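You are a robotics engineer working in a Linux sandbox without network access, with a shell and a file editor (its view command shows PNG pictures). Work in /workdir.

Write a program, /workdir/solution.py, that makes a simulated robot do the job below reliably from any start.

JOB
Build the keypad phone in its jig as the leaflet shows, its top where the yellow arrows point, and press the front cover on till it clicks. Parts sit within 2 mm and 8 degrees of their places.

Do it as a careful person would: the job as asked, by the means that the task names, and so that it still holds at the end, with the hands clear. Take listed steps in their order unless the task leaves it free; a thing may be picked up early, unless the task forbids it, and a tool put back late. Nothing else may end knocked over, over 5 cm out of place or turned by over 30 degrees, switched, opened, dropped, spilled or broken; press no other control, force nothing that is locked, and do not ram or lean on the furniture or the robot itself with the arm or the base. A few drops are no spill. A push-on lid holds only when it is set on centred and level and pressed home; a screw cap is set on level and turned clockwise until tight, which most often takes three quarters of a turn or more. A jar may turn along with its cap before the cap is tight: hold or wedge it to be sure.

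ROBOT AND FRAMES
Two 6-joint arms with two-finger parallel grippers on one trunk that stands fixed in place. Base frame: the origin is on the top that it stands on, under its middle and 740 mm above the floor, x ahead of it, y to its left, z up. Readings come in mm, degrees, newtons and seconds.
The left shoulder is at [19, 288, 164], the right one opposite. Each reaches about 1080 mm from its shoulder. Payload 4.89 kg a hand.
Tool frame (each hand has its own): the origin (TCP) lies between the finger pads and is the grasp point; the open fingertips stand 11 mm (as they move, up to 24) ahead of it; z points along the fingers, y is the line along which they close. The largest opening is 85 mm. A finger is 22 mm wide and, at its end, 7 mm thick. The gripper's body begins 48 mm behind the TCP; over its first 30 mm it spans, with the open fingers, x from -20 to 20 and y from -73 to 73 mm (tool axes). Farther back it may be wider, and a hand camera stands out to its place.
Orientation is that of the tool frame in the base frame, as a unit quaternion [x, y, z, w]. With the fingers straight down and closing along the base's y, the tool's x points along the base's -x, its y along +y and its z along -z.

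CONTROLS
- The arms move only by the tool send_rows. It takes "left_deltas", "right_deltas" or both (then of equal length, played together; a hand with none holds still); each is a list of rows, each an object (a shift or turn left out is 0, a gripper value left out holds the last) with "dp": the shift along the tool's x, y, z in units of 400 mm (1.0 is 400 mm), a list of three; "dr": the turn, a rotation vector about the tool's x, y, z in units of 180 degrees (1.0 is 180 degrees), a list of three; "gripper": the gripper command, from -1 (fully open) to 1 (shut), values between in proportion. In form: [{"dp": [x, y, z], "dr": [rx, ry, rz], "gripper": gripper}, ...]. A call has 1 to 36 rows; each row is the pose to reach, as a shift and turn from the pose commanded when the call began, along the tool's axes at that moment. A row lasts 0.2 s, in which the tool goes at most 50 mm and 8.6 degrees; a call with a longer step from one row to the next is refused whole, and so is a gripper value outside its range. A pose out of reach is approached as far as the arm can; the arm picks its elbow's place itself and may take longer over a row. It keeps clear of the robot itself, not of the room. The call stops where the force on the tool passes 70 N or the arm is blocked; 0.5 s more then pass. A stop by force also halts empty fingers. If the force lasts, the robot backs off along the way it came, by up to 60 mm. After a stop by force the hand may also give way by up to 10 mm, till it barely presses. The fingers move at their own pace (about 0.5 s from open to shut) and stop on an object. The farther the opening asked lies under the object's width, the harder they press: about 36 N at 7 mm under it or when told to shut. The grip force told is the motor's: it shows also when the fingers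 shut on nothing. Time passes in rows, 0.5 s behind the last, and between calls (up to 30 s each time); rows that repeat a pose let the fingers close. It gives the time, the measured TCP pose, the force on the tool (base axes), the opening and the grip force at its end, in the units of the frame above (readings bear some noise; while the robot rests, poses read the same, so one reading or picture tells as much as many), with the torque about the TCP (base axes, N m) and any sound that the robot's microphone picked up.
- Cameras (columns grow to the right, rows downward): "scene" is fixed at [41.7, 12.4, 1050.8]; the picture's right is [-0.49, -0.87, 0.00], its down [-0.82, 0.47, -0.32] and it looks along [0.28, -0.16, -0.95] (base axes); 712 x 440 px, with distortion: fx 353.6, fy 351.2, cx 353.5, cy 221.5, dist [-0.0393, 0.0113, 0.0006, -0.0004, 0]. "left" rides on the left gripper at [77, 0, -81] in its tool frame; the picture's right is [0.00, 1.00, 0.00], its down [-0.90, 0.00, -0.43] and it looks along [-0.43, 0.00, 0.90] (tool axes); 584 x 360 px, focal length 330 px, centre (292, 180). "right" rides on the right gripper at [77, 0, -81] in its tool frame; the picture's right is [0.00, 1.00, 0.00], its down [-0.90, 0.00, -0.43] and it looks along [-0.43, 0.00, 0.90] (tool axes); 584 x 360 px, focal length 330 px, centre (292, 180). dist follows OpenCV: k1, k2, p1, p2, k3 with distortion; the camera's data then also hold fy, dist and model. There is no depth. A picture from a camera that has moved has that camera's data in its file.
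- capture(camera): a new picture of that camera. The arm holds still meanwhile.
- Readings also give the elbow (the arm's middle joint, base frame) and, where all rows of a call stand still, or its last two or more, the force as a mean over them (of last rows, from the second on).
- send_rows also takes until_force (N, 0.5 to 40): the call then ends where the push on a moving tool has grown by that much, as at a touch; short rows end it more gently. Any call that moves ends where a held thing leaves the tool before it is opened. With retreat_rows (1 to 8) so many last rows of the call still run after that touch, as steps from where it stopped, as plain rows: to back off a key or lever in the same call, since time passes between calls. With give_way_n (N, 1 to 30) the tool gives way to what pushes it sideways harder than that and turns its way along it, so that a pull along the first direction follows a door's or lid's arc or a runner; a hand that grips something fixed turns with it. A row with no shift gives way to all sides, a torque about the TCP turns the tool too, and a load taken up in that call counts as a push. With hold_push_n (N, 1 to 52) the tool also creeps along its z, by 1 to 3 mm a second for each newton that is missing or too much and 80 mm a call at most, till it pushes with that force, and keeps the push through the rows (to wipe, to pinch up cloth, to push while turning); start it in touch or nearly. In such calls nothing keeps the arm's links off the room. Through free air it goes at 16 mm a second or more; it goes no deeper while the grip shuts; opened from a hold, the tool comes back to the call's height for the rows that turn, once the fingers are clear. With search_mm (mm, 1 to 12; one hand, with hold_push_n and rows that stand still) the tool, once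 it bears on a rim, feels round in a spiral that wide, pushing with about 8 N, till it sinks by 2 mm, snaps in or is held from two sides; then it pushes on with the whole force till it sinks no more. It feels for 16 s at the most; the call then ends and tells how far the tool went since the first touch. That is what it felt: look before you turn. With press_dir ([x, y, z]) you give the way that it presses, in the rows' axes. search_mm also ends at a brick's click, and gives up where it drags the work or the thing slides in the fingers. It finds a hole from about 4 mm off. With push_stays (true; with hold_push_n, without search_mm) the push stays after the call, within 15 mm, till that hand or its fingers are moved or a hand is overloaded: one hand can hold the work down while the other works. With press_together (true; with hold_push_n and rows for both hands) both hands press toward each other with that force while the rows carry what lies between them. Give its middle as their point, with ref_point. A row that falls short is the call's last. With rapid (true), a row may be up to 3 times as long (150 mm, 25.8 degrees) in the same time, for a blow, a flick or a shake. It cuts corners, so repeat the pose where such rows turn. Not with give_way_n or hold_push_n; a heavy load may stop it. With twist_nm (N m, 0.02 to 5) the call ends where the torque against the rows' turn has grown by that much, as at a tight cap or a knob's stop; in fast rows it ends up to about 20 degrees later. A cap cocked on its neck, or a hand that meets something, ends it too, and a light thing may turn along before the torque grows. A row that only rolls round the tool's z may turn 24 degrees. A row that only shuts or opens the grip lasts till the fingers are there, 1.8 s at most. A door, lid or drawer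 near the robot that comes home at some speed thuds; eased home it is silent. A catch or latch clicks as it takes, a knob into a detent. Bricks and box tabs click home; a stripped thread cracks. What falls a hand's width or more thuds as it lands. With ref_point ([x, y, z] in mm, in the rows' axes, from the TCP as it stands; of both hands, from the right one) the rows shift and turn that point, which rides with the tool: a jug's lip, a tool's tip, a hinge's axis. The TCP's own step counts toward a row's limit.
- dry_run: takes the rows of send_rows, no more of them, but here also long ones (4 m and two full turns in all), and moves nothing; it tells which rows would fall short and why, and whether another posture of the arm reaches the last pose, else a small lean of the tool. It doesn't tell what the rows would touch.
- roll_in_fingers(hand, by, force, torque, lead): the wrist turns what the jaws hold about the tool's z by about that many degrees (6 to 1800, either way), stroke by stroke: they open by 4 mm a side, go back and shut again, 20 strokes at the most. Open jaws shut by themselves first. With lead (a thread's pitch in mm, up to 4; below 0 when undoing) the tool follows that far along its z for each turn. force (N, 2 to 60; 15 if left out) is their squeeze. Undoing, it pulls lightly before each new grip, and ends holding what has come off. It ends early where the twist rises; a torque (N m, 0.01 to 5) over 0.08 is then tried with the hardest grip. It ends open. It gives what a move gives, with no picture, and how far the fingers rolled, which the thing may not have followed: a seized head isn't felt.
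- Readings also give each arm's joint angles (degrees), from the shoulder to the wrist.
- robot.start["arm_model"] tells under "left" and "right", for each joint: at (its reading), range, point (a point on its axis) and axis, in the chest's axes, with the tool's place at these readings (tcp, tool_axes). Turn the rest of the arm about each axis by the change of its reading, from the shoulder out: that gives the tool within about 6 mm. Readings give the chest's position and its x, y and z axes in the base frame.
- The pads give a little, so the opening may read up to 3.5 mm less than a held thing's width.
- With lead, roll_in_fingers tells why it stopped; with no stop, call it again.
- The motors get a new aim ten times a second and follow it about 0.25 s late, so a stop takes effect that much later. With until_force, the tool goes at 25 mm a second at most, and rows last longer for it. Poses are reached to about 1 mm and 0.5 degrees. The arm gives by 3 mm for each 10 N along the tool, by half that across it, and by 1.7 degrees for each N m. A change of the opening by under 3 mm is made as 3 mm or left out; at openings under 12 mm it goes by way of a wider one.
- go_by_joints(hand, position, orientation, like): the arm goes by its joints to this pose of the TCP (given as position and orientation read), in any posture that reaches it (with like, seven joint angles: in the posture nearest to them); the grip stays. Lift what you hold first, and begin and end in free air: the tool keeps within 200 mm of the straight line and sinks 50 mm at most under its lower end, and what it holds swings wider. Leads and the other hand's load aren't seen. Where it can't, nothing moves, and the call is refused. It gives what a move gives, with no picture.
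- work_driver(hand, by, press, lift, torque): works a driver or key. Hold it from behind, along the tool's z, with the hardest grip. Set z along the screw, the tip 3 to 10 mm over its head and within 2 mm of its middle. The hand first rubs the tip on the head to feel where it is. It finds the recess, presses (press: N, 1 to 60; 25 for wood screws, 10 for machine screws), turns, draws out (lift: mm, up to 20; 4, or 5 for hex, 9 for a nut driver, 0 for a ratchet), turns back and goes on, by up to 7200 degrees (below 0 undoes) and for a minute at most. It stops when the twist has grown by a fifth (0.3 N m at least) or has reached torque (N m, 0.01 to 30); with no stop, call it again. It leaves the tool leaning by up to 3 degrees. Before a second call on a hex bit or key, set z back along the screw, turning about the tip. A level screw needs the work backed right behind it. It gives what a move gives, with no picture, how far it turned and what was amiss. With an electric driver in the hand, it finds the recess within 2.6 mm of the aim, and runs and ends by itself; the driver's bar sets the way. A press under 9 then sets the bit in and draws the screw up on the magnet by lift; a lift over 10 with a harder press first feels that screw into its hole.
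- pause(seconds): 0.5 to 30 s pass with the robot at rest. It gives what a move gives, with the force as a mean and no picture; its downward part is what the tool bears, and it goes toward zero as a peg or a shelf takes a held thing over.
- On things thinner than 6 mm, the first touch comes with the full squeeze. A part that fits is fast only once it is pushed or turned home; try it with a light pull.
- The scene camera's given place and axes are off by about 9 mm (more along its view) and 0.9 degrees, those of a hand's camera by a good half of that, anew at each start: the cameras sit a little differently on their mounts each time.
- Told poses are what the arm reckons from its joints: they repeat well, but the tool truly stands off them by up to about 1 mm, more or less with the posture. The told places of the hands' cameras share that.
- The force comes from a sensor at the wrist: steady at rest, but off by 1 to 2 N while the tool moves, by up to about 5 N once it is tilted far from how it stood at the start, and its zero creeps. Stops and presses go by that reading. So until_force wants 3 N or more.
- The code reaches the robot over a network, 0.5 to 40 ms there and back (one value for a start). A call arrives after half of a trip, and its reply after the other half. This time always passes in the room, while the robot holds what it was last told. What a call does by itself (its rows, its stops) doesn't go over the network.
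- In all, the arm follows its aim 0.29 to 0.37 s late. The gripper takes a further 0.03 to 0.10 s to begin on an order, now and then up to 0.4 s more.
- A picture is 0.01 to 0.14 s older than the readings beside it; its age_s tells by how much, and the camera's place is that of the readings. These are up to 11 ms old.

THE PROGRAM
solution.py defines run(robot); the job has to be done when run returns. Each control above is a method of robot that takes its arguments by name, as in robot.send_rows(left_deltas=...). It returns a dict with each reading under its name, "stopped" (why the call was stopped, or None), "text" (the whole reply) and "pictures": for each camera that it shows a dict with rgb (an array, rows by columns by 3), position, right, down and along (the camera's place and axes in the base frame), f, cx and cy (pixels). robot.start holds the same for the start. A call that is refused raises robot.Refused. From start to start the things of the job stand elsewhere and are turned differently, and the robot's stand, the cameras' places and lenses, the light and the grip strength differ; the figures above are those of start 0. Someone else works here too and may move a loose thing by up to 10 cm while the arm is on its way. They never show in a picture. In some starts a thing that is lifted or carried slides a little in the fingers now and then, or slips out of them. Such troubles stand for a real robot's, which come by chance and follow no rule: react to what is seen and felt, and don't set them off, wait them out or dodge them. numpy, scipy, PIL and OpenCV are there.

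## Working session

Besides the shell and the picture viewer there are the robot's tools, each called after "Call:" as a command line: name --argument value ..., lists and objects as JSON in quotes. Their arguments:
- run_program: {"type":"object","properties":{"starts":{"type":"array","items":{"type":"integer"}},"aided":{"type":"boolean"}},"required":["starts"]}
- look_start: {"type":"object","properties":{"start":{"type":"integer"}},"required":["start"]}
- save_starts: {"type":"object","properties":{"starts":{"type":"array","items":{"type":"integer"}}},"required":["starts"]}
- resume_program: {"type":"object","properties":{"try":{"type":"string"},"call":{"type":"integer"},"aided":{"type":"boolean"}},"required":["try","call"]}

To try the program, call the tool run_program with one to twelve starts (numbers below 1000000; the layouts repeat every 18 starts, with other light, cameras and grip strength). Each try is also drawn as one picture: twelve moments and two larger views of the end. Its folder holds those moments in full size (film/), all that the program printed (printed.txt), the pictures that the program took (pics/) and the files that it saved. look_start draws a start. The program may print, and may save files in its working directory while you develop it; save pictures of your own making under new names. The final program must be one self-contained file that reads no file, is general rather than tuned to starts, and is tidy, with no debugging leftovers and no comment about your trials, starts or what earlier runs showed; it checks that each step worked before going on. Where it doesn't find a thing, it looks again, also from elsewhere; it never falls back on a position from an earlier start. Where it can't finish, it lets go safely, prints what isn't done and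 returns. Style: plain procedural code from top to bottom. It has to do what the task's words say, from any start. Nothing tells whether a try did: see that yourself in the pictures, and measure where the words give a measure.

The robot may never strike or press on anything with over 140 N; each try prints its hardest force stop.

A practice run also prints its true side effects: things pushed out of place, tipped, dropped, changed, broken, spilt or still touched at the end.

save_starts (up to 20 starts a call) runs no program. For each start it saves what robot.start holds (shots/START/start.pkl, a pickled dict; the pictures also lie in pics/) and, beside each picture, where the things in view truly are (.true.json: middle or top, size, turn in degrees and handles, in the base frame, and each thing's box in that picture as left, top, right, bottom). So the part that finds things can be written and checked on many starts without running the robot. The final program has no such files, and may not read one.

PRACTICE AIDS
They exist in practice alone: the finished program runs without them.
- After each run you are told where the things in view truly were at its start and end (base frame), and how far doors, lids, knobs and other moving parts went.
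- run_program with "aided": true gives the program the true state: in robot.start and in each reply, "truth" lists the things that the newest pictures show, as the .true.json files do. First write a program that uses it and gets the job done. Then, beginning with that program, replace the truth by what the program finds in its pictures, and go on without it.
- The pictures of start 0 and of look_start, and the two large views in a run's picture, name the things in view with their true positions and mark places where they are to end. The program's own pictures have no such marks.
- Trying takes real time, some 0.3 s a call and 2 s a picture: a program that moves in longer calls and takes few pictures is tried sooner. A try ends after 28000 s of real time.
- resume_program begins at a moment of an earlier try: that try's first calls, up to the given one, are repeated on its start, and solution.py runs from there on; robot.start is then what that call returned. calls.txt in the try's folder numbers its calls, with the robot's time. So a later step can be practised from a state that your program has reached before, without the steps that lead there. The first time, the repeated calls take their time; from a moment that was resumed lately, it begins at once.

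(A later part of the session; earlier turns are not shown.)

```bash
cd /workdir && cat src/a_head.py src/b_models.py src/c_see.py
```

```text
"""Builds the keypad phone in its jig and presses the front cover on.

Lengths are in mm, angles in degrees, poses are 4 x 4 matrices. A part's own frame has
its origin in the middle of its foot, x toward the phone's top, y to the left and z up.
"""
import cv2
import numpy as np
from scipy.optimize import least_squares
from scipy.spatial.transform import Rotation


# ---------------------------------------------------------------- poses

def frame(x=0.0, y=0.0, z=0.0, yaw=0.0):
    return nudge(np.eye(4), [x, y, z, 0, 0, yaw])


def nudge(pose, step):
    """The pose after a shift and a turn (rotation vector) along its own axes."""
    change = np.eye(4)
    change[:3, :3] = Rotation.from_rotvec(step[3:], degrees=True).as_matrix()
    change[:3, 3] = step[:3]
    return pose @ change


def step_between(a, b):
    """The step that nudges pose a into pose b."""
    change = np.linalg.inv(a) @ b
    return np.r_[change[:3, 3], Rotation.from_matrix(change[:3, :3]).as_rotvec(degrees=True)]


def shifted(pose, x=0.0, y=0.0, z=0.0):
    """The pose moved along the base's axes."""
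    return frame(x, y, z) @ pose


def transform(pose, points):
    return np.asarray(points, float) @ pose[:3, :3].T + pose[:3, 3]


def yaw_of(pose):
    return np.degrees(np.arctan2(pose[1, 0], pose[0, 0]))


def tilt_of(pose):
    return np.degrees(np.arccos(min(abs(pose[2, 2]), 1.0)))


def wrap(angle, period=360.0):
    return (angle + period / 2) % period - period / 2


# ---------------------------------------------------------------- what the things look like

def rect(x, y, length, width, z, colour, corner=0.5):
    """A patch of one colour on a thing; the colour None makes it a window."""
    outline = np.array([[1, 1], [-1, 1], [-1, -1], [1, -1]]) * [length / 2, width / 2] + [x, y]
    return outline, z, colour, corner


def disc(x, y, diameter, z, colour):
    angles = np.radians(np.arange(0, 360, 22.5))
    return np.c_[np.cos(angles), np.sin(angles)] * diameter * 0.51 + [x, y], z, colour, 0.0


def arrow(y, z, colour):
    half = np.array([[19.6, 9.3], [19.6, 3.2], [-45.3, 3.2]])
    return np.vstack([[[48.3, 0]], half, half[::-1] * [1, -1]]) + [0, y], z, colour, 1.2


def log_colour(rgb):
    return np.log(np.asarray(rgb, np.float32) + 15)


def make_model(patches, outlined=True, glossy=False, solids=()):
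    """Paints the patches over each other and samples their edges and their colours.

    An edge's normal points away from its inner colour. Its contrast is zero where it
    borders on whatever lies behind the thing. On a glossy thing only hues count.
    Solids are boxes, given by two corners, that may hide edges.
    """
    low, high = patches[0][0].min(0), patches[0][0].max(0)
    origin, scale = low - 3, 10
    colours = list(dict.fromkeys([None] + [patch[2] for patch in patches]))
    painting = np.zeros(((high - low + 6) * scale).astype(int)[::-1], np.uint8)
    heights = np.zeros(painting.shape, np.float32)
    for outline, z, colour, _ in patches:
        corners = [np.round((outline - origin) * scale).astype(np.int32)]
        cv2.fillPoly(painting, corners, colours.index(colour))
        cv2.fillPoly(heights, corners, z)

    edges = []
    for outline, z, colour, corner in patches if outlined else patches[1:]:
        for a, b in zip(outline, np.roll(outline, -1, 0)):
            along = (b - a) / np.linalg.norm(b - a)
            length = np.linalg.norm(b - a) - 2 * corner
            count = max(1, round(1.3 * np.sqrt(length)))
            for t in corner + (np.arange(count) + 0.5) / count * length:
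                point, normal = a + t * along, np.array([along[1], -along[0]])
                cells = np.round((point + np.outer([-0.4, 0.4], normal) - origin) * scale).astype(int)
                inner, outer = painting[cells[:, 1], cells[:, 0]].tolist()
                if colours[inner] != colour:
                    continue
                if not inner:
                    inner, outer, normal = outer, inner, -normal
                contrast = log_colour(colours[outer or inner]) - log_colour(colours[inner])
                contrast -= glossy * contrast.mean()
                if colour and not outer:
                    point = point - BEVEL * normal
                if not outer or np.linalg.norm(contrast) > 0.2:
                    edges.append([*point, z, *normal, 0, *contrast, inner * 16 + outer if outer else 0])
    edges = np.array(edges)
    kinds, counts = np.unique(edges[:, 9], return_inverse=True, return_counts=True)[1:]

    spots = []
    for index, colour in enumerate(colours):
        depth = cv2.distanceTransform(((painting == index) & (heights > 0)).astype(np.uint8), cv2.DIST_L2, 5)
        if depth.any():
            rows, columns = np.nonzero(depth >= min(0.7 * depth.max(), (1.2 if colour else 4) * scale))
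            chosen = np.linspace(0, len(rows) - 1, 24 if index < 2 else 9).astype(int)
            rows, columns = rows[chosen], columns[chosen]
            places = np.c_[np.c_[columns, rows] / scale + origin, heights[rows, columns]]
            spots.append({"colour": log_colour(colour or colours[1]), "window": not colour, "places": places})

    face = cv2.erode((painting > 0).astype(np.uint8), np.ones((19, 19), np.uint8))
    pitch = 4 if face.shape[1] < 300 else 8
    rows, columns = np.array(np.nonzero(face[::pitch, ::pitch])) * pitch
    return {"points": edges[:, :3], "normals": edges[:, 3:6], "contrast": edges[:, 6:9].astype(np.float32),
            "kinds": kinds, "weights": 1 / (counts[kinds] * len(counts)), "spots": spots,
            "face": np.c_[np.c_[columns, rows] / scale + origin, heights[rows, columns]],
            "size": high - low, "level": float(np.median(edges[:, 2])), "glossy": glossy, "solids": list(solids)}


BLACK, WHITE, GOLD, TEAL = (32, 33, 35), (224, 228, 234), (228, 192, 105), (56, 142, 152)
GREEN, ORANGE, PALE, GREY = (55, 133, 76), (205, 104, 34), (190, 192, 197), (120, 122, 126)
YELLOW, BRASS = (215, 170, 25), (165, 138, 75)
BLOCK_TOP, BEVEL = 22.0, 0.2

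JIG = make_model([rect(0, 0, 180, 113, 8.0, (80, 80, 83)), arrow(44, 8.2, YELLOW), arrow(-44, 8.2, YELLOW)]
                 + [disc(x, y, 7.3, 8.4, PALE) for x in (-82, 82) for y in (-49, 49)],
                 outlined=False, solids=[np.array([[-68, -31, 0], [68, 31, BLOCK_TOP + 2]])])
MODELS = {
    "rear shell": make_model([
        rect(0, 0, 126, 54, 3.5, TEAL, 9), rect(-14, 0, 30, 20.5, 1.6, PALE), disc(28, 10, 11.2, 1.6, BLACK),
        rect(30, -13, 5.6, 5.6, 1.6, BLACK), rect(53, 8, 5.6, 7.4, 1.6, PALE), rect(51, -9, 8.2, 4.6, 1.6, GREEN),
        rect(-54, 10, 5.6, 6.8, 1.6, PALE), rect(-52, -12, 4.4, 9.3, 1.6, ORANGE)]),
    "battery": make_model([
        rect(0, 0, 50, 34, 5, PALE, 2), rect(22.85, 0, 4.3, 34, 5, BLACK),
        rect(22.8, -6.7, 2.7, 2.2, 5, GOLD), rect(22.8, -10.7, 2.7, 2.2, 5, GOLD)]),
    "loudspeaker": make_model([disc(0, 0, 18, 5, BLACK), disc(0, 0, 10.3, 5, GREY), disc(0, 0, 4.75, 5, BLACK)]),
    "camera": make_model([rect(0, 0, 10, 10, 5, BLACK, 1), disc(0, 0, 7.8, 5, (181, 156, 99)), disc(0, 0, 5.25, 5, (49, 54, 74))]),
    "torch": make_model([
        rect(0, 0, 9, 12, 5, WHITE, 1), rect(-2.3, 2, 2.5, 1.8, 5, GOLD), rect(-2.3, -2, 2.5, 1.8, 5, GOLD),
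        rect(3.8, 0, 1.4, 5.6, 5, (219, 198, 83))]),
    "headphone socket": make_model([rect(0, 0, 14, 8, 5, GREEN, 1), rect(-4.2, 2, 2.7, 2, 5, GOLD), rect(-4.2, -2, 2.7, 2, 5, GOLD)]),
    "charging socket": make_model([
        rect(0, 0, 9, 11, 5, (135, 137, 140), 1), rect(2.8, 2.05, 2.7, 2, 5, BRASS), rect(2.8, -2.05, 2.7, 2, 5, BRASS)], glossy=True),
    "motor": make_model([rect(0, 0, 7, 15, 5, ORANGE, 1), rect(0, 0, 3.8, 6, 5, GREY)]),
    "main board": make_model([rect(0, 0, 120, 49, 1.2, (50, 100, 75), 7)] + [
        disc(x, y, 5, 1.2, (248, 225, 140)) for x in (-10.5, -26.5, -34.5, -42.5, -50.5) for y in (-11.7, 0, 11.7)]),
    "display": make_model([
        rect(0, 0, 46, 38, 3.6, WHITE), rect(3, 0, 37.6, 35.5, 3.6, (35, 42, 65), 1.5),
        rect(-19.6, 0, 4.4, 19.7, 3.6, (200, 120, 60))], outlined=False),
    "earpiece": make_model([rect(0, 0, 7, 14, 3.6, PALE, 2), rect(0, 0, 3.4, 9.7, 3.6, BLACK, 1)]),
    "call key strip": make_model([
        rect(0, 0, 9, 34.4, 6.3, (70, 72, 76)), rect(0, 11.7, 9, 11, 6.3, (50, 160, 75)), rect(0, -11.7, 9, 11, 6.3, (205, 50, 45))]),
    "keypad": make_model(
        [rect(0, 0, 30.6, 34.4, 6.3, (45, 45, 48), 1), rect(-10.9, 11.7, 2.5, 2.5, 6.3, PALE)]
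        + [rect(x, y, 4.6, 3.4, 6.3, PALE, 1) for x in (-12, -4, 4, 12) for y in (-11.7, 0, 11.7) if (x, y) != (-12, 11.7)]),
    "front cover": make_model([
        rect(0, 0, 126, 54, 10.3, TEAL, 9), rect(54, 0, 1.6, 11.7, 10.3, (32, 68, 73)), rect(26.1, 0, 35.6, 33.6, 10.3, None, 1),
        rect(-10.6, 0, 12, 36.8, 10.3, None, 1), rect(-38.5, 0, 34, 37, 10.3, None, 1)]),
}


def part(rests_on, seat, height, grip_yaw, depth, grip_at=(0, 0), feel_at=(0, 0), alike=360):
    """Where a part goes and how it is held: the jaws close along its y (grip_yaw 0) or its x (90), depth
    below its top; grip_at and feel_at keep the fingers off the shell's pins. It looks the same turned by alike."""
    return {"rests_on": rests_on, "seat": frame(*seat), "height": height, "grip_yaw": grip_yaw,
            "depth": depth, "grip_at": grip_at, "feel_at": feel_at, "alike": alike}


# In the leaflet's order.
PARTS = {
    "rear shell": part("jig", (0, 0, BLOCK_TOP), 4.6, 0, 5.5),
    "battery": part("rear shell", (-14, 0, 1.6), 5, 90, 3.7),
    "loudspeaker": part("rear shell", (28, 10, 1.6), 5, 0, 3.7, alike=1),
    "camera": part("rear shell", (30, -13, 1.6), 5, 90, 3.7, alike=90),
    "torch": part("rear shell", (53, 8, 1.6), 5, 90, 3.7, (0, -3), (0, -5.5)),
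    "headphone socket": part("rear shell", (51, -9, 1.6), 5, 90, 3.7, (0, -2), (0, 6.5)),
    "charging socket": part("rear shell", (-54, 10, 1.6), 5, 90, 3.7),
    "motor": part("rear shell", (-52, -12, 1.6), 5, 90, 3.7, alike=180),
    "main board": part("rear shell", (0, 0, 7.3), 2.8, 0, 4.6),
    "display": part("main board", (23, 0, 1.2), 3.6, 0, 3.4),
    "earpiece": part("main board", (54, 0, 1.2), 3.6, 0, 3.4, (4.5, 0), alike=180),
    "call key strip": part("main board", (-10.5, 0, 1.2), 6.3, 0, 3.5, (-2, 0)),
    "keypad": part("main board", (-38.5, 0, 1.2), 6.3, 0, 3.5, (-5, 0)),
    "front cover": part("rear shell", (0, 0, 3.5), 10.3, 0, 6.0),
}

# ---------------------------------------------------------------- seeing

# A hand's pose is its tool frame turned upright: z back along the fingers, x away from the camera.
UPRIGHT_TOOL = np.diag([-1.0, 1.0, -1.0, 1.0])
TOLD_MOUNT = UPRIGHT_TOOL @ nudge(frame(76.9, 0.1, -81.4, 90), [0, 0, 0, -25.45, 0, 0])
FLAT, LEVEL, FREE = [9, 9, 0, 0, 0, 9], [9, 9, 9, 0, 0, 9], [9, 9, 9, 3, 3, 9]
mounts = {}


def tip_length(opening):
    """How far the fingertips stand ahead of the TCP; they swing on an arc."""
    return np.sqrt(57.0 ** 2 - (opening / 2 - 5.5) ** 2) - 32.6


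def make_view(hand, picture, position, opening):
    """A white-balanced picture with the hand's pose and a mask of the pixels that the fingers leave free."""
    pose = frame(*position)
    axes = np.array([picture["right"], picture["down"], picture["along"]]).T
    pose[:3, :3] = Rotation.from_matrix(axes @ TOLD_MOUNT[:3, :3].T).as_matrix()
    rgb = np.asarray(picture["rgb"], np.float32)
    logs = log_colour(cv2.resize(rgb, None, fx=0.2, fy=0.2, interpolation=cv2.INTER_AREA)).reshape(-1, 3)
    hues = logs - logs.mean(1, keepdims=True)
    cast = np.median(hues[np.argsort(np.linalg.norm(hues, axis=1))[:len(hues) // 3]], axis=0)
    view = {"hand": hand, "pose": pose, "rgb": (rgb + 15) * np.exp(-cast) - 14, "f": picture["f"],
            "centre": np.array([picture["cx"], picture["cy"]]) - 0.5}
    free = np.ones(rgb.shape[:2], np.uint8)
    tip, gap = tip_length(opening), opening / 2
    section = [(gap, -tip), (gap + 7, -tip), (gap + 15, 20 - tip), (gap + 15, 50 - tip), (gap, 50 - tip)]
    for side in (-1, 1):
        finger = [(x, side * y, z) for x in (-11, 11) for y, z in section]
        pixels = project(view, transform(pose, finger))
        cv2.fillConvexPoly(free, cv2.convexHull(np.round(pixels).astype(np.int32)), 0)
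    view["free"] = cv2.erode(free, np.ones((5, 5), np.uint8), borderValue=0)
    return view


def camera_of(view):
    return view["pose"] @ mounts.get(view["hand"], TOLD_MOUNT)


def project(view, points):
    camera = camera_of(view)
    local = (points - camera[:3, 3]) @ camera[:3, :3]
    return local[..., :2] / np.maximum(local[..., 2:], 1.0) * view["f"] + view["centre"]


def sample(image, pixels, mode=cv2.INTER_LINEAR):
    return cv2.remap(image, np.asarray(pixels, np.float32), None, mode)


def footprint(view, z):
    """Where the picture's corners lie on the level z."""
    camera = camera_of(view)
    corners = np.array([[1, 1], [1, -1], [-1, -1], [-1, 1]]) * view["centre"] / view["f"]
    rays = np.c_[corners, np.ones(4)] @ camera[:3, :3].T
    return (camera[:3, 3] + rays * (z - camera[2, 3]) / np.minimum(rays[:, 2:], -0.4))[:, :2]


def likeness(logs, spot, gain=-0.1, leeway=0.6):
    """How well log colours match a model's spot: strict about hue, lenient about saturation and brightness."""
    difference = logs - spot["colour"]
    brightness = difference @ np.full(3, 1 / 3, np.float32)
    tint = spot["colour"] - spot["colour"].mean()
    saturation = np.linalg.norm(tint) + 1e-6
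    paler = (difference @ (tint / saturation)) ** 2
    hue = np.einsum("...k,...k", difference, difference) - 3 * brightness ** 2 - paler
    match = np.exp(-0.5 * (hue / (0.1 + 0.06 * saturation) ** 2 + paler / (0.1 + 0.4 * saturation) ** 2
                           + ((brightness - gain) / leeway) ** 2))
    return 1 - match if spot["window"] else match


def search(view, model, foot, centre=None, radius=0.0, yaws=None, count=1):
    """The best level poses of a model in a view, found on a plan of the view at the model's height."""
    z, extent = foot + model["level"], np.linalg.norm(model["size"]) / 2
    cell = float(np.clip(extent / 35, 0.6, 1.5))
    corners = footprint(view, z)
    low, high = corners.min(0), corners.max(0)
    if centre is not None:
        low, high = np.maximum(low, centre[:2] - radius), np.minimum(high, centre[:2] + radius)
    if (high - low).min() < 2 * cell:
        return []
    if yaws is None:
        yaws = np.linspace(0, 360, max(24, round(2.2 * extent / cell)), endpoint=False)
    pad = int(extent / cell) + 2
    nx, ny = ((high - low) / cell).astype(int)
    xs, ys = (low[i] + cell * np.arange(-pad, n + pad) for i, n in enumerate((nx, ny)))
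    pixels = project(view, np.dstack([*np.meshgrid(xs, ys), np.full((len(ys), len(xs)), z)]))
    blur = 0.35 * cell * view["f"] / (camera_of(view)[2, 3] - z)
    logs = log_colour(sample(cv2.GaussianBlur(view["rgb"], (0, 0), blur), pixels))
    box = np.ones((3, 3), np.uint8)
    hidden = cv2.erode(sample(view["free"], pixels, cv2.INTER_NEAREST), box) == 0
    gx, gy = (cv2.Sobel(logs, cv2.CV_32F, d, 1 - d, scale=0.25) for d in (1, 0))
    xx, xy, yy = (np.einsum("ijk,ijk->ij", a, b) for a, b in ((gx, gx), (gx, gy), (gy, gy)))

    answers = {}
    for kind in range(model["kinds"].max() + 1):
        contrast = model["contrast"][model["kinds"] == kind][0]
        size = np.linalg.norm(contrast)
        power = np.maximum(xx + yy, max(0.3 * size, 0.12) ** 2)
        if size:
            ax, ay = (g @ (contrast / size) / np.sqrt(power) for g in (gx, gy))
        for way in range(16):
            c, s = float(np.cos(way * np.pi / 8)), float(np.sin(way * np.pi / 8))
            answer = np.maximum(c * ax + s * ay, 0) if size else (c * c * xx + 2 * c * s * xy + s * s * yy) / power
            answers[kind, way] = cv2.dilate(np.where(hidden, np.float32(0.3), answer * answer), box)
    colours = [np.where(hidden, 0.3, likeness(logs, spot)).astype(np.float32) for spot in model["spots"]]

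    best, best_yaw = np.zeros((ny, nx), np.float32), np.zeros((ny, nx), np.float32)
    for yaw in yaws:
        turn = frame(yaw=yaw)
        ways = np.round((np.degrees(np.arctan2(*model["normals"][:, 1::-1].T)) + yaw) / 22.5).astype(int) % 16
        terms = [(answers[kind, way], 0.5 * weight) for kind, way, weight in zip(model["kinds"], ways, model["weights"])]
        for image, spot in zip(colours, model["spots"]):
            terms += [(image, 0.5 / len(colours) / len(spot["places"]))] * len(spot["places"])
        places = np.vstack([model["points"]] + [spot["places"] for spot in model["spots"]])
        score = np.zeros((ny, nx), np.float32)
        for (image, weight), (i, j) in zip(terms, np.round(transform(turn, places)[:, :2] / cell).astype(int) + pad):
            cv2.scaleAdd(image[j:j + ny, i:i + nx], weight, score, dst=score)
        best_yaw[score > best] = yaw
        best = np.maximum(best, score)

    poses = []
    for _ in range(count):
        j, i = np.unravel_index(best.argmax(), best.shape)
        if best[j, i] > 0.4:
            poses.append(frame(low[0] + i * cell, low[1] + j * cell, foot, best_yaw[j, i]))
        cv2.circle(best, (int(i), int(j)), int(model["size"].min() / cell), 0, -1)
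    return poses


def in_sight(view, model, pose, points):
    """Which of the model's points are in the picture and hidden by neither the fingers nor its solids."""
    seen = sample(view["free"], project(view, transform(pose, points))[None], cv2.INTER_NEAREST)[0] > 0
    eye = transform(np.linalg.inv(pose), camera_of(view)[:3, 3])
    for corners in model["solids"]:
        crossings = (corners[:, None] - points) / (eye - points + 1e-9)
        seen &= np.maximum(crossings.min(0).max(1), 0) >= crossings.max(0).min(1)
    return seen


def find_edges(view, model, pose, reach):
    """Looks for each of the model's edges within reach (pixels) across its expected place."""
    points, normals = transform(pose, model["points"]), model["normals"] @ pose[:3, :3].T
    size = np.linalg.norm(model["contrast"], axis=1)
    to_eye = camera_of(view)[:3, 3] - points
    wall_shows = (normals * to_eye).sum(1) > 0.06 * to_eye[:, 2]
    seen = in_sight(view, model, pose, model["points"]) & ~(wall_shows & (size == 0))
    pixels = project(view, points)
    along = project(view, points + 0.2 * np.cross(pose[:3, 2], normals)) - pixels
    along /= np.linalg.norm(along, axis=1, keepdims=True) + 1e-9
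    across = along[:, ::-1] * [-1, 1]
    offsets = np.arange(-reach - 1.5, reach + 1.6, 0.5)
    lines = pixels[:, None] + across[:, None] * offsets[:, None]
    profile = sum(sample(view["rgb"], lines + k * along[:, None], cv2.INTER_CUBIC) for k in (-0.7, 0, 0.7)).clip(0) / 3
    if model["glossy"]:
        profile[size > 0] *= 128 / (profile[size > 0].mean(2, keepdims=True) + 1)
    rise = profile[:, 4:] - profile[:, :-4]
    jump = log_colour(profile[:, 4:]) - log_colour(profile[:, :-4])
    strength = np.linalg.norm(jump, axis=2)
    expected = model["contrast"] / np.maximum(size, 1e-6)[:, None]
    agreement = np.where(size[:, None] > 0, (jump * expected[:, None]).sum(2) / (strength + 1e-6), 1.0)
    slope = np.linalg.norm(rise, axis=2) * (agreement > 0.5)
    offsets = offsets[2:-2]
    left, middle, right = slope[:, :-2], slope[:, 1:-1], slope[:, 2:]
    peaks = (middle >= left) & (middle > right) & (strength[:, 1:-1] > np.maximum(0.15 * size, 0.07)[:, None])
    merit = peaks * np.sqrt(middle) * np.exp(-(offsets[1:-1] / (reach + 0.5)) ** 2)
    rows, best = np.arange(len(points)), merit.argmax(1)
    left, middle, right = left[rows, best], middle[rows, best], right[rows, best]
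    offset = offsets[best + 1] + 0.25 * (left - right) / np.minimum(left - 2 * middle + right, -1e-6)
    found = seen & (merit[rows, best] > 0)
    return {"seen": seen, "found": found, "offset": offset, "points": model["points"][found],
            "pixels": (pixels + across * offset[:, None])[found], "across": across[found]}


def edge_misfit(views, edges, pose):
    return np.concatenate([((project(view, transform(pose, e["points"])) - e["pixels"]) * e["across"]).sum(1)
                           for view, e in zip(views, edges)])


def refine(views, model, pose, freedom=FLAT, reaches=(4, 2.5, 1.5)):
    """Fits the pose to the edges in the views; freedom is the leeway along and about its axes."""
    freedom = np.array(freedom, float)
    for reach in reaches:
        edges = [find_edges(view, model, pose, reach) for view in views]
        solution = least_squares(lambda x: np.r_[edge_misfit(views, edges, nudge(pose, x * freedom)), x],
                                 np.zeros(6), loss="cauchy", f_scale=reach / 3, max_nfev=12, xtol=1e-3, ftol=1e-3)
        pose = nudge(pose, solution.x * freedom)
    return pose


def quality(view, model, pose, darkest=-0.5):
    """From 0 to 1: how well the view bears out the model's edges and colours at this pose."""
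    edges = find_edges(view, model, pose, 1.5)
    weights = model["weights"] * edges["seen"]
    hits = edges["found"] * np.exp(-(edges["offset"] / 1.3) ** 4)
    seen = []
    for spot in model["spots"]:
        places = spot["places"][in_sight(view, model, pose, spot["places"])]
        if len(places):
            seen.append((spot, log_colour(sample(view["rgb"], project(view, transform(pose, places))[None]))))
    gains = [np.median(logs - spot["colour"]) for spot, logs in seen if not spot["window"]]
    if len(gains) < 2:
        return 0.0
    gain = np.clip(np.mean(gains), darkest, 0.3)
    matches = [likeness(logs, spot, gain, 0.4).mean() for spot, logs in seen]
    return float(weights @ hits / max(weights.sum(), 0.4) * np.sqrt(np.mean(matches) * min(matches) ** 0.5))


def sightings(view, model, foot, centre=None, radius=0.0, yaws=None, count=2):
    """The places in a view that look like the model, as (quality, pose), the best first."""
    hits = []
    for pose in search(view, model, foot, centre, radius, yaws, count):
        poses = [refine([view], model, pose @ frame(yaw=turn)) for turn in ((0, 180) if yaws is None else (0,))]
        hits.append(max(((quality(view, model, pose), pose) for pose in poses), key=lambda hit: hit[0]))
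    return sorted(hits, key=lambda hit: -hit[0])
```

```bash
cd /workdir && cat src/d_move.py src/e_setup.py src/f_find.py
```

```text
# ---------------------------------------------------------------- moving

SIDE = {"left": 1, "right": -1}
readings, sounds = {}, []


class Trouble(Exception):
    """A step of the job could not be done."""


def hand_pose(hand):
    pose = frame(*readings[hand + "_position"])
    pose[:3, :3] = Rotation.from_quat(readings[hand + "_orientation"]).as_matrix()
    return pose @ UPRIGHT_TOOL


def arm_base(hand):
    return np.array(readings["arm_model"][hand]["point"][0][:2]) + np.array(readings["chest position"][:2])


def wrist_angle(hand, pose):
    """The arm's heading at this pose, and the hand's yaw measured from it."""
    out = pose[:2, 3] - arm_base(hand)
    heading = np.degrees(np.arctan2(out[1], out[0]) + SIDE[hand] * np.arcsin(133 / max(np.linalg.norm(out), 150)))
    return heading, wrap(yaw_of(pose) - heading)


def line(hand, start, goal, pace=45.0):
    """Poses one row apart from start to goal, turning the way round that the wrist allows."""
    turn = sum(wrist_angle(hand, goal)) - sum(wrist_angle(hand, start))
    rest = step_between(frame(yaw=turn) @ start, goal) * [0, 0, 0, 1, 1, 1]
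    shift = goal[:3, 3] - start[:3, 3]
    count = int(max(np.linalg.norm(shift) / pace, (abs(turn) + np.linalg.norm(rest)) / 8)) + 1
    poses = []
    for t in np.arange(1, count + 1) / count:
        poses.append(nudge(frame(yaw=turn * t) @ start, rest * t))
        poses[-1][:3, 3] = start[:3, 3] + shift * t
    return poses


def rows_for(hand, poses, opening=None):
    start = hand_pose(hand)
    steps = np.array([step_between(start, pose) for pose in poses]) * [-1, 1, -1, -1, 1, -1]
    for before, step in zip(steps, steps[1:]):
        if np.linalg.norm(step[3:] - before[3:]) > 180:
            step[3:] *= 1 - 360 / np.linalg.norm(step[3:])
    grip = {} if opening is None else {"gripper": float(np.clip(1 - opening / 42.5, -1, 1))}
    return [{"dp": (step[:3] / 400).tolist(), "dr": (step[3:] / 180).tolist(), **grip} for step in steps]


def send(robot, hand, poses, opening, **options):
    reply = robot.send_rows(**{hand + "_deltas": rows_for(hand, poses, opening)}, **options)
    sounds.append(str(reply.get("heard")))
    readings.update(reply)


def move(robot, hand, *goals, pace=45.0, opening=None, hold=0, **options):
    """Moves through the goals in straight lines. Returns False if the move was stopped."""
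    poses = [hand_pose(hand)]
    for goal in goals:
        poses += line(hand, poses[-1], goal, pace)
    poses = poses[1:] + [poses[-1]] * hold
    while poses:
        turns = np.cumsum(np.abs(wrap(np.diff([yaw_of(pose) for pose in [hand_pose(hand)] + poses]))))
        count = min(int((turns < 170).sum()), 36)
        send(robot, hand, poses[:count], opening, **options)
        poses = poses[count:]
        if readings["stopped"] or (poses and np.linalg.norm(poses[0][:3, 3] - hand_pose(hand)[:3, 3]) > 49):
            return False
    return True


def reachable(robot, hand, *goals):
    """Whether the arm can go through the goals without meeting its limits or the robot itself."""
    poses = [hand_pose(hand)]
    for goal in goals:
        poses += line(hand, poses[-1], goal)[::-6][::-1]
    return not any("short" in key for key in robot.dry_run(**{hand + "_deltas": rows_for(hand, poses[1:])}))


def raised(hand, swing=0.0):
    """The arm's pose high over its base, swung toward the other arm by so many degrees."""
    return frame(*arm_base(hand), 680, -SIDE[hand] * swing) @ frame(305, -SIDE[hand] * 133)


def at_height(pose, z):
    return shifted(pose, z=z - pose[2, 3])


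def take_view(robot, hand):
    picture = robot.capture(camera=hand)["pictures"][hand]
    return make_view(hand, picture, readings[hand + "_position"], readings[hand + "_opening"])


# ---------------------------------------------------------------- getting ready

HAND_CORNERS = (11, 50, -11), (-11, 50, -11), (20, 73, 48), (-20, 73, 48), (-100, 25, 70)
jig_poses = {}
working = {"hand": None}


def use_hand(robot, hand):
    """Brings this hand over the work and swings the other arm out of its way, high over the table."""
    other = "left" if hand == "right" else "right"
    if working["hand"] == hand:
        return
    arc = np.arange(0, 76, 15)
    if working["hand"] is None:
        done = all(move(robot, arm, at_height(hand_pose(arm), 430), raised(arm)) for arm in SIDE)
    else:
        done = (move(robot, other, at_height(hand_pose(other), 130), over_middle(other), raised(other))
                and move(robot, hand, *[raised(hand, swing) for swing in arc[::-1]]))
    if not (done and move(robot, other, *[raised(other, swing) for swing in arc])
            and move(robot, hand, over_middle(hand), opening=85)):
        raise Trouble("the arms could not change places")
    working["hand"] = hand


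def over_middle(hand):
    return frame(300, SIDE[hand] * 60, 330)


def near_leaflet(pose):
    """Whether the open hand at this pose reaches into the space behind the jig, where the leaflet leans."""
    corners = transform(pose, [(x, side * y, z) for side in (-1, 1) for x, y, z in HAND_CORNERS])
    return any((corners[:, 0] - 0.45 * corners[:, 2] > jig[0, 3] + 110).any() for jig in jig_poses.values())


def look_from(robot, hand, pose):
    """A view from this pose, or None if the arm can't get there."""
    way = at_height(hand_pose(hand), max(hand_pose(hand)[2, 3], 65)), pose
    if not near_leaflet(pose) and reachable(robot, hand, *way) and move(robot, hand, *way, opening=85, hold=2):
        return take_view(robot, hand)
    return None


def find_jig(robot, hand):
    for x, y in ((200, -60), (320, -60), (250, 120), (250, -220)):
        view = look_from(robot, hand, frame(x, y, 240))
        for score, pose in sightings(view, JIG, 0) if view else []:
            if score > 0.4:
                return pose
    raise Trouble("the jig was not found")


def calibrate(robot, hand, jig):
    """Finds how the camera sits on the hand, and the jig's pose, from views of the jig and a touch on its block."""
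    views, edges = [], []
    for turn in (0, 90, 180):
        for ahead, aside, z in ((20, -25, 140), (35, 20, 75), (-35, -15, 75)):
            view = look_from(robot, hand, jig @ frame(yaw=-SIDE[hand] * turn) @ frame(ahead, aside, z))
            hits = sightings(view, JIG, 0, jig[:3, 3], 35, yaw_of(jig) + np.arange(-3, 4, 1.5), 1) if view else []
            if hits:
                views.append(view)
                edges.append(find_edges(view, JIG, refine([view], JIG, hits[0][1], FREE), 1.5))
    if len(views) < 5:
        raise Trouble("the jig could not be seen from enough sides")

    def apply(x):
        mounts[hand] = shifted(nudge(TOLD_MOUNT, [0, 0, 0, *x[2:5]]), x[0], x[1])
        return nudge(jig, x[5:] * [1, 1, 1, 0.1, 0.1, 1])

    x = np.zeros(11)
    for reach in (2.5, 1.5, 1.5):
        x = least_squares(lambda x: np.r_[edge_misfit(views, edges, apply(x)), 0.03 * x], x, loss="soft_l1", f_scale=0.3).x
        edges = [find_edges(view, JIG, apply(x), reach) for view in views]
    jig = apply(x)
    if np.median([quality(view, JIG, jig) for view in views]) < 0.4:
        raise Trouble("the views of the jig do not agree")

    opening = 30
    expected = frame(*jig[:2, 3], jig[2, 3] + BLOCK_TOP + tip_length(opening), yaw_of(jig))
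    move(robot, hand, at_height(expected, 80), shifted(expected, z=14), opening=opening, hold=1)
    if move(robot, hand, shifted(expected, z=-14), pace=1.0, until_force=4):
        raise Trouble("the jig's block was not felt")
    error = hand_pose(hand)[2, 3] - expected[2, 3]
    mounts[hand] = shifted(mounts[hand], z=error)
    jig_poses[hand] = frame(*jig[:2, 3], jig[2, 3] + error, yaw_of(jig))
    move(robot, hand, at_height(expected, 80))


def survey(robot, hand, side):
    """Overlapping views of the table on one side (1: left, -1: right) of the jig."""
    jig = jig_poses[hand]
    spots = ((25, 130), (-105, 130), (-95, 230), (30, 230), (30, 330), (-70, 320))
    views = [look_from(robot, hand, frame(jig[0, 3] + x, jig[1, 3] + side * y, 105, side * 90)) for x, y in spots]
    return [view for view in views if view]


# ---------------------------------------------------------------- finding parts

surveys = {"left": [], "right": []}
placed = {"jig": np.eye(4)}
PEDESTAL = 13.0


def seat_of(hand, name):
    return jig_poses[hand] @ placed[PARTS[name]["rests_on"]] @ PARTS[name]["seat"]


def turned_like(name, pose, yaw):
    """Of the poses that look the same as this one, the one nearest to the yaw."""
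    return pose @ frame(yaw=yaw + wrap(yaw_of(pose) - yaw, PARTS[name]["alike"]) - yaw_of(pose))


def is_large(name):
    return MODELS[name]["size"].max() > 100


def examine(robot, hand, name, guess):
    """The part's pose from two close views around the guess, or None if it isn't there."""
    model, part = MODELS[name], PARTS[name]
    views, poses = [], []
    stands = [(turn, back, aside) for turn in (0, 180, 90, 270) for back in (0, 50) for aside in (35, -35)]
    for turn, back, aside in stands:
        middle = frame(*guess[:2, 3], max(guess[2, 3] + part["height"] + 45, 68), yaw_of(guess) + part["grip_yaw"] + turn)
        stand = middle @ frame(-back, aside)
        if views and np.linalg.norm((stand @ mounts[hand] - camera_of(views[0]))[:2, 3]) < 45:
            continue
        view = look_from(robot, hand, stand)
        if view is None:
            continue
        hits = sightings(view, model, guess[2, 3], guess[:3, 3], 25)
        if not hits or hits[0][0] < 0.3:
            return None
        views.append(view)
        poses.append(hits[0][1])
        if len(views) == 2:
            break
    else:
        return None

    # The two sight lines to the part meet at its true height.
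    centre = np.r_[np.average(model["points"], axis=0, weights=model["weights"])]
    points = [transform(pose, centre) for pose in poses]
    rays = [point - camera_of(view)[:3, 3] for point, view in zip(points, views)]
    rays = [ray / ray[2] for ray in rays]
    rise = (points[1] - points[0]) @ (rays[0] - rays[1]) / np.sum((rays[0] - rays[1]) ** 2)
    pose = refine(views, model, shifted(poses[0], *rays[0] * rise), FREE if is_large(name) else LEVEL, (6, 4, 2.5, 1.5))
    if np.mean([quality(view, model, pose) for view in views]) < 0.5 or not -2 < pose[2, 3] < 40:
        return None
    if tilt_of(pose) < 1.2:
        pose = frame(*pose[:3, 3], yaw_of(pose))
    return turned_like(name, pose, yaw_of(guess))


def guesses(name, hands):
    """Places in the surveys that may be the part, as (hand, pose), the most likely first."""
    hits = []
    for hand in hands:
        for view in surveys[hand]:
            for score, pose in sightings(view, MODELS[name], 5 if name == "front cover" else PEDESTAL):
                if pose[0, 3] > jig_poses[hand][0, 3] + 130:
                    continue
                if score > 0.8:
                    yield hand, pose
                elif score > 0.35:
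                    hits.append((score, hand, pose))
    for _, hand, pose in sorted(hits, key=lambda hit: -hit[0]):
        yield hand, pose


def find(robot, name):
    """The part's pose as the working hand sees it. Surveys anew if the old surveys don't lead to it."""
    for afresh in range(3):
        hands = sorted(SIDE, key=lambda hand: hand != working["hand"])
        if afresh:
            hands = hands[afresh - 1:afresh]
            use_hand(robot, hands[0])
            surveys[hands[0]] = survey(robot, hands[0], -SIDE[hands[0]])
        tried = []
        for hand, guess in guesses(name, hands):
            if len(tried) < 4 and all(np.linalg.norm(guess[:2, 3] - place) > 12 for place in tried):
                tried.append(guess[:2, 3])
                use_hand(robot, hand)
                pose = examine(robot, hand, name, turned_like(name, guess, working["kit_yaw"]))
                if pose is not None:
                    return pose
    raise Trouble(f"the {name} was not found")
```

```bash
cd /workdir && cat src/g_handle.py src/h_job.py; cat dev/st.py; cat dev/res.sh
```

```text
# ---------------------------------------------------------------- handling parts

def width_of(name, grip):
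    return MODELS[name]["size"][0 if grip[0] % 180 else 1]


def is_direct(name, grip):
    """Whether the part can be seated with this grip."""
    return grip[1] == 0 and (grip[0] - PARTS[name]["grip_yaw"]) % 180 == 0


def fingers_at(place, grip, opening):
    """The hand's pose with its fingertips at this place; of a leaning hand, the pads' lower corners."""
    yaw, lean = grip
    return nudge(frame(*place, yaw), [0, 0, 0, 0, lean, 0]) @ frame(-11 * np.sign(lean), 0, tip_length(opening))


def gripping(name, grip):
    """The hand's pose in the part's frame for a grip, which is a yaw and a lean."""
    part = PARTS[name]
    at, depth = part["grip_at"], part["depth"]
    if not is_direct(name, grip):
        at, depth = (0, 0), max(min(part["height"] - 0.5, 4.5), depth)
    return fingers_at((*at, part["height"] - depth), grip, width_of(name, grip) - 1)


def choose_grip(robot, hand, name, pose):
    """The first grip that the arm can reach."""
    for lean in (0, 15, -15, 30, 45):
        for turn in (0, 180, 90, 270):
            grip = PARTS[name]["grip_yaw"] + turn, lean
            goal = pose @ gripping(name, grip)
            if width_of(name, grip) < 70 and reachable(robot, hand, at_height(hand_pose(hand), 80), at_height(goal, 80), goal):
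                return grip
    raise Trouble(f"the {name} is out of reach")


def untilted(hand, goal):
    """The goal, but with the slight tilt that the hand has now: correcting that would shift the fingers."""
    pose = frame(yaw=wrap(yaw_of(goal) - yaw_of(hand_pose(hand)))) @ hand_pose(hand)
    pose[:3, 3] = goal[:3, 3]
    return pose


def off_side(hand, goal, amount, height):
    """A pose over the goal and a little to one side, round the arm's base."""
    out = goal[:2, 3] - arm_base(hand)
    aside = np.array([-out[1], out[0]]) / np.linalg.norm(out) * amount
    return shifted(goal, *aside, height) @ frame(yaw=-0.5 * amount)


def over(hand, goal):
    return hand_pose(hand)[2, 3] - goal[2, 3]


def lower(robot, hand, goal, clear):
    """Lines the hand up at the height clear over the goal, always from off_side so that the joints' play
    stays taken up, then comes straight down till it is there or touches something."""
    for _ in range(5):
        way = off_side(hand, goal, 1.5, clear + 4), shifted(goal, z=clear)
        if not move(robot, hand, *[untilted(hand, pose) for pose in way], hold=2, until_force=5):
            return
        if np.linalg.norm((hand_pose(hand) - goal)[:2, 3]) < 0.3:
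            break
    for _ in range(3):
        down = shifted(hand_pose(hand), z=-max(over(hand, goal), 0.6))
        if not move(robot, hand, down, pace=3, hold=2, until_force=5) or over(hand, goal) < 0.35:
            return


def set_jaws(robot, hand, opening):
    send(robot, hand, [hand_pose(hand)] * 3, opening)
    return readings[hand + "_opening"]


def rise(robot, hand, z, **options):
    return move(robot, hand, at_height(hand_pose(hand), max(z, hand_pose(hand)[2, 3])), **options)


def let_go(robot, hand):
    """Opens the jaws just enough, so as to touch nothing beside the part, and lifts the hand."""
    set_jaws(robot, hand, readings[hand + "_opening"] + 3.3)
    rise(robot, hand, hand_pose(hand)[2, 3] + 12, pace=5)


def feeling(name, grip):
    """The hand's pose in the part's frame, and its opening, with both fingertips on the part's top."""
    opening = width_of(name, grip) - 12 if width_of(name, grip) > 20 else 0
    at = PARTS[name]["feel_at"] if is_direct(name, grip) else (0, 0)
    return fingers_at((*at, PARTS[name]["height"]), grip, opening), opening


def feel_top(robot, hand, name, pose, grip):
    """Sets the fingertips on the part. Returns how much higher it lies than the pose says, or None if none is met."""
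    tips, opening = feeling(name, grip)
    goal = pose @ tips
    if np.abs(step_between(hand_pose(hand), goal) * [1, 1, 0, 1, 1, 1]).max() > 9:
        rise(robot, hand, 65)
        move(robot, hand, at_height(goal, max(65, goal[2, 3] + 12)), shifted(goal, z=12), opening=opening, hold=1)
    else:
        move(robot, hand, shifted(goal, z=9), opening=opening, hold=3)
    if move(robot, hand, untilted(hand, shifted(goal, z=4)), pace=3, hold=1, until_force=5):
        if move(robot, hand, at_height(hand_pose(hand), goal[2, 3] - 4.5), pace=0.8, until_force=4):
            return None
    return over(hand, goal)


def pick(robot, hand, name, pose, grip):
    """Takes hold of the part. Returns its pose in the hand's frame, or None if it wasn't caught."""
    model, width = MODELS[name], width_of(name, grip)
    higher = feel_top(robot, hand, name, pose, grip)
    if higher is None or higher > 2.5:
        return None
    pose = shifted(pose, z=higher)
    rise(robot, hand, hand_pose(hand)[2, 3] + 6)
    move(robot, hand, off_side(hand, pose @ gripping(name, grip), 2.4, 14), opening=width + 9, hold=3)
    view = take_view(robot, hand)
    pose = refine([view], model, pose, FLAT, (6, 4, 2.5, 1.5))
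    if quality(view, model, pose) < 0.35:
        return None
    goal = pose @ gripping(name, grip)
    lower(robot, hand, goal, 5)
    if over(hand, goal) > 1.2 or abs(set_jaws(robot, hand, width - 5) - width) > 2 or readings["stopped"]:
        let_go(robot, hand)
        return None
    # The pads square and centre the part; only its place along them is as it was seen.
    return np.linalg.inv(nudge(gripping(name, grip), step_between(goal, hand_pose(hand)) * [1, 0, 1, 0, 1, 0]))


def has_slid(name, held, before, after):
    """Whether the held part shows at another place between the fingers in the second view than in the first."""
    model = MODELS[name]
    face = model["face"][in_sight(before, model, before["pose"] @ held, model["face"])]
    shading, looks = np.c_[face[:, :2], np.ones(len(face))], []
    for view, slides in ((before, np.zeros(1)), (after, np.arange(-5, 5.1, 0.25))):
        places = transform(view["pose"], transform(held, face) + np.outer(slides, [1, 0, 0])[:, None])
        look = log_colour(sample(cv2.GaussianBlur(view["rgb"], (0, 0), 0.6), project(view, places)))
        look -= 0.6 * look.mean(2, keepdims=True)
        look = (look - shading @ (np.linalg.pinv(shading) @ look)).reshape(len(slides), -1)
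        looks.append(look / np.linalg.norm(look, axis=1, keepdims=True))
    match = looks[1] @ looks[0][0]
    working["slide"] = slides[match.argmax()], match.max()
    return abs(slides[match.argmax()]) > 0.8 or match.max() < 0.5


def carry(robot, hand, held, target, clearance):
    """Brings the held part over the target, its foot at the height clearance. Returns False if it was lost."""
    above = off_side(hand, target @ np.linalg.inv(held), 2.4, clearance - target[2, 3])
    return rise(robot, hand, above[2, 3], pace=12) and move(robot, hand, above, pace=25, hold=2)


def press_home(robot, hand, name, pose, grip):
    """Feels whether the part has sunk into its seat. If not, rubs it toward the seat and round in small circles."""
    seat = seat_of(hand, name)
    higher = feel_top(robot, hand, name, at_height(pose, seat[2, 3]), grip)
    for radius in (2.0, 3.0):
        if higher is None or not 0.6 < higher < 5:
            break
        middle = untilted(hand, at_height(seat @ feeling(name, grip)[0], hand_pose(hand)[2, 3]))
        circle = [shifted(middle, radius * np.cos(a), radius * np.sin(a)) for a in np.radians(np.arange(0, 541, 30))]
        move(robot, hand, middle, *circle, middle, pace=1.7, hold_push_n=4)
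        rise(robot, hand, hand_pose(hand)[2, 3] + 5)
        higher = feel_top(robot, hand, name, seat, grip)
    rise(robot, hand, hand_pose(hand)[2, 3] + 6)
    return higher is not None and -1.3 < higher < 0.7


# ---------------------------------------------------------------- the job

def look_at_support(robot, hand, name):
    """Measures anew where the part lies that this one goes onto; it has some play in its own seat."""
    support = PARTS[name]["rests_on"]
    if support == "jig" or name == "front cover":
        return
    seat = seat_of(hand, name)
    view = look_from(robot, hand, at_height(seat, 80) @ frame(yaw=PARTS[name]["grip_yaw"]))
    if view:
        pose = refine([view], MODELS[support], jig_poses[hand] @ placed[support], [1, 1, 0, 0, 0, 1], (3, 2, 1.5))
        placed[support] = np.linalg.inv(jig_poses[hand]) @ pose


def note_placed(hand, name, pose):
    part, size = PARTS[name], MODELS[name]["size"]
    pose = frame(*pose[:2, 3], seat_of(hand, name)[2, 3], yaw_of(pose))
    placed[name] = np.linalg.inv(jig_poses[hand]) @ pose
    if part["rests_on"] in MODELS:
        MODELS[part["rests_on"]]["solids"].append(transform(part["seat"], [[*-size / 2 - 1, -1], [*size / 2 + 1, part["height"]]]))


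def lies_near(hand, name, pose, distance, angle):
    error = step_between(seat_of(hand, name), turned_like(name, pose, yaw_of(seat_of(hand, name))))
    return np.linalg.norm(error[:2]) < distance and abs(error[5]) < angle


def fit_part(robot, name):
    """Finds the part and sets it into its seat; whatever goes wrong on the way, it starts again from a look."""
    pose = None
    for attempt in range(6):
        look_at_support(robot, working["hand"], name)
        if pose is None:
            pose = find(robot, name)
        hand = working["hand"]
        if attempt == 0 and PARTS[name]["alike"] == 360:
            working["kit_yaw"] = yaw_of(pose)
        spare = working.setdefault(name if is_large(name) else hand, frame(*pose[:3, 3], yaw_of(pose)))
        working.setdefault(hand, spare)
        grip = choose_grip(robot, hand, name, pose)
        held = pick(robot, hand, name, pose, grip)
        if held is None:
            pose = examine(robot, hand, name, pose)
            continue
        first_view = take_view(robot, hand)
        seat = seat_of(hand, name)
        spare = frame(*spare[:3, 3], yaw_of(pose))
        clearance = seat[2, 3] + 14
        if is_direct(name, grip) and carry(robot, hand, held, seat, clearance):
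            if not has_slid(name, held, first_view, take_view(robot, hand)):
                lower(robot, hand, shifted(seat @ np.linalg.inv(held), z=-0.2), 5)
                let_go(robot, hand)
                sunk = name == "front cover" or press_home(robot, hand, name, seat, grip)
                pose = examine(robot, hand, name, seat)
                if not sunk and pose is not None and lies_near(hand, name, pose, 5, 15):
                    sunk = press_home(robot, hand, name, pose, grip)
                    pose = examine(robot, hand, name, seat)
                if sunk and pose is not None and lies_near(hand, name, pose, 1.9, 9):
                    note_placed(hand, name, pose)
                    return
                continue
        pose = None
        if readings[hand + "_opening"] > width_of(name, grip) - 3.5 and carry(robot, hand, held, spare, clearance):
            lower(robot, hand, shifted(spare @ np.linalg.inv(held), z=-3), 6)
            let_go(robot, hand)
            pose = examine(robot, hand, name, spare)
    raise Trouble(f"the {name} could not be seated")


def has_clicked():
    heard = " ".join(sounds)
    return max(heard.rfind("snap"), heard.rfind("click")) > heard.rfind("pop")


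def press_cover(robot):
    """Presses on the cover's two long sides, beside the keys, ever harder till it clicks and stays down."""
    hand, name = working["hand"], "front cover"
    sounds.clear()
    for force in (14, 20, 27, 35, 45, None):
        higher = feel_top(robot, hand, name, seat_of(hand, name), (0, 0))
        home = has_clicked() and higher is not None and higher < 0.8
        if force and higher is not None and not home:
            move(robot, hand, hand_pose(hand), hold=12, hold_push_n=force)
        rise(robot, hand, hand_pose(hand)[2, 3] + 8, pace=1)
        if home and has_clicked():
            return
    raise Trouble("the front cover did not click home")


def run(robot):
    readings.update(robot.start)
    working.update(hand=None, kit_yaw=0.0)
    try:
        jig = None
        for hand in SIDE:
            use_hand(robot, hand)
            calibrate(robot, hand, find_jig(robot, hand) if jig is None else jig)
            jig = jig_poses[hand]
            surveys[hand] = survey(robot, hand, -SIDE[hand])
        for name in PARTS:
            fit_part(robot, name)
        press_cover(robot)
        print("The phone is built and its cover has clicked home.")
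    except (Trouble, robot.Refused) as trouble:
        print(f"Not finished: {trouble}. Still to be fitted: {[name for name in PARTS if name not in placed]}")
    if working["hand"]:
        rise(robot, working["hand"], 150)
# statistics over logs: st.py 'runs/022*'
import sys,glob,re,collections,numpy as np
np.set_printoptions(precision=2,suppress=True,linewidth=200)
F=collections.defaultdict(list);P=collections.defaultdict(list);S=collections.defaultdict(list);E=collections.defaultdict(list);Q=collections.defaultdict(list)
for run in sorted(glob.glob(sys.argv[1])):
    L=open(run+'/log.txt').read(); ev=[]
    for m in re.finditer(r'----------- (.*?)\n(.*?)(?=\[\d+\] -----------|\Z)',L,re.S):
        n,b=m.groups(); seq=''; state='pick'
        for l in b.split('\n'):
            k=re.match(r'\[\d+ v\d+\] (\w+) (.*)',l)
            if 'left the tool' in l: seq+=' DROP'
            elif 'stopped' in l: seq+=' STOP'
            if 'refine:' in l: Q[n].append(float(l.split()[-1]))
            if not k: continue
            f,r=k.groups()
            if f=='feel_top':
                v=r[len(n)+1:].split()[0]
                if v!='None' and state in('pick','press'): (P if state=='pick' else F)[n].append(float(v))
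                if state!='pick' and n!='front cover' and (v=='None' or abs(float(v))>0.7 or state=='again'): seq+=' h'+v
                if state=='press': state='again'
                if n=='front cover' and state!='pick': seq+=' c'+v
            if f=='pick':
                state='press'
                if r.startswith('None'): seq+=' NOPICK'; state='pick'
            if f=='has_slid':
                x=re.match(r'(\w+) \((.*?), (.*?)\)',r); S[n].append((float(x[2]),float(x[3])))
                if x[1]=='True': seq+=f' SLID({x[2]},{float(x[3]):.2f})'
            if f=='examine' and '-> None' in r: seq+=' unseen'
            if f=='survey': seq+=' survey'
            if f=='choose_grip':
                state='pick'; seq+=' G' if r.split()[1]=='0)' else ' G'+r.split()[1]
            if f=='note_placed': E[n].append([float(x) for x in re.search(r'\[(.*?)\]',r)[1].split()])
        if seq.strip()!='G' and not re.fullmatch(r' G c\S+',seq): ev.append(n+':'+seq)
    print(run.split('/')[-1],'OK' if 'The phone is' in L else 'FAIL '+''.join(re.findall('(?:Not fin|TROUBLE).{0,60}',L)),'|',' | '.join(ev))
if len(sys.argv)>2:
    for n in S:
        f=np.array(F[n]); s=np.array(S[n]); e=np.array(E[n] or [[0]*6])
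        print(f'{n:17s} pickz {np.mean(P[n]):+.2f}/{np.std(P[n]):.2f} q{min(Q[n]):.2f} seatz {np.median(f):+.2f} [{f.min():+.1f} {f.max():+.1f}] slide {np.abs(s[:,0]).max():.2f} ncc {s[:,1].min():.2f} err mean {e.mean(0)[[0,1,2,5]]} max {abs(e).max(0)[[0,1,2,5]]}')
#!/bin/bash
# res.sh RUN part [last part]: build a practice program that resumes before that part; prints the call number
cd /workdir
cat > dev/_res.py <<E

def run(robot):
    robot=_Proxy(robot); readings.update(robot.start)
    m,j,p,w,n,first,sol=pickle.load(open('/workdir/runs/$1/state_$2.pkl','rb'))
    for k in sol: MODELS[k]['solids']=sol[k]
    mounts.update(m); jig_poses.update(j); placed.update(p); working.update(w); _CALLS[0]=n
    surveys.update(pickle.load(open('/workdir/runs/$1/surveys.pkl','rb')))
    names=list(PARTS); last='$3'.replace('_',' ')
    try:
        for name in names[names.index(first):names.index(last)+1 if last else None]: fit_part(robot,name)
        if not last: press_cover(robot)
    except Trouble as e: print('TROUBLE',e)
    rise(robot,working['hand'],150)
E
dev/mk.sh dev/dbg.py $4 dev/_res.py
python3 -c "import pickle;print('call',pickle.load(open('/workdir/runs/$1/state_$2.pkl','rb'))[4])"
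```

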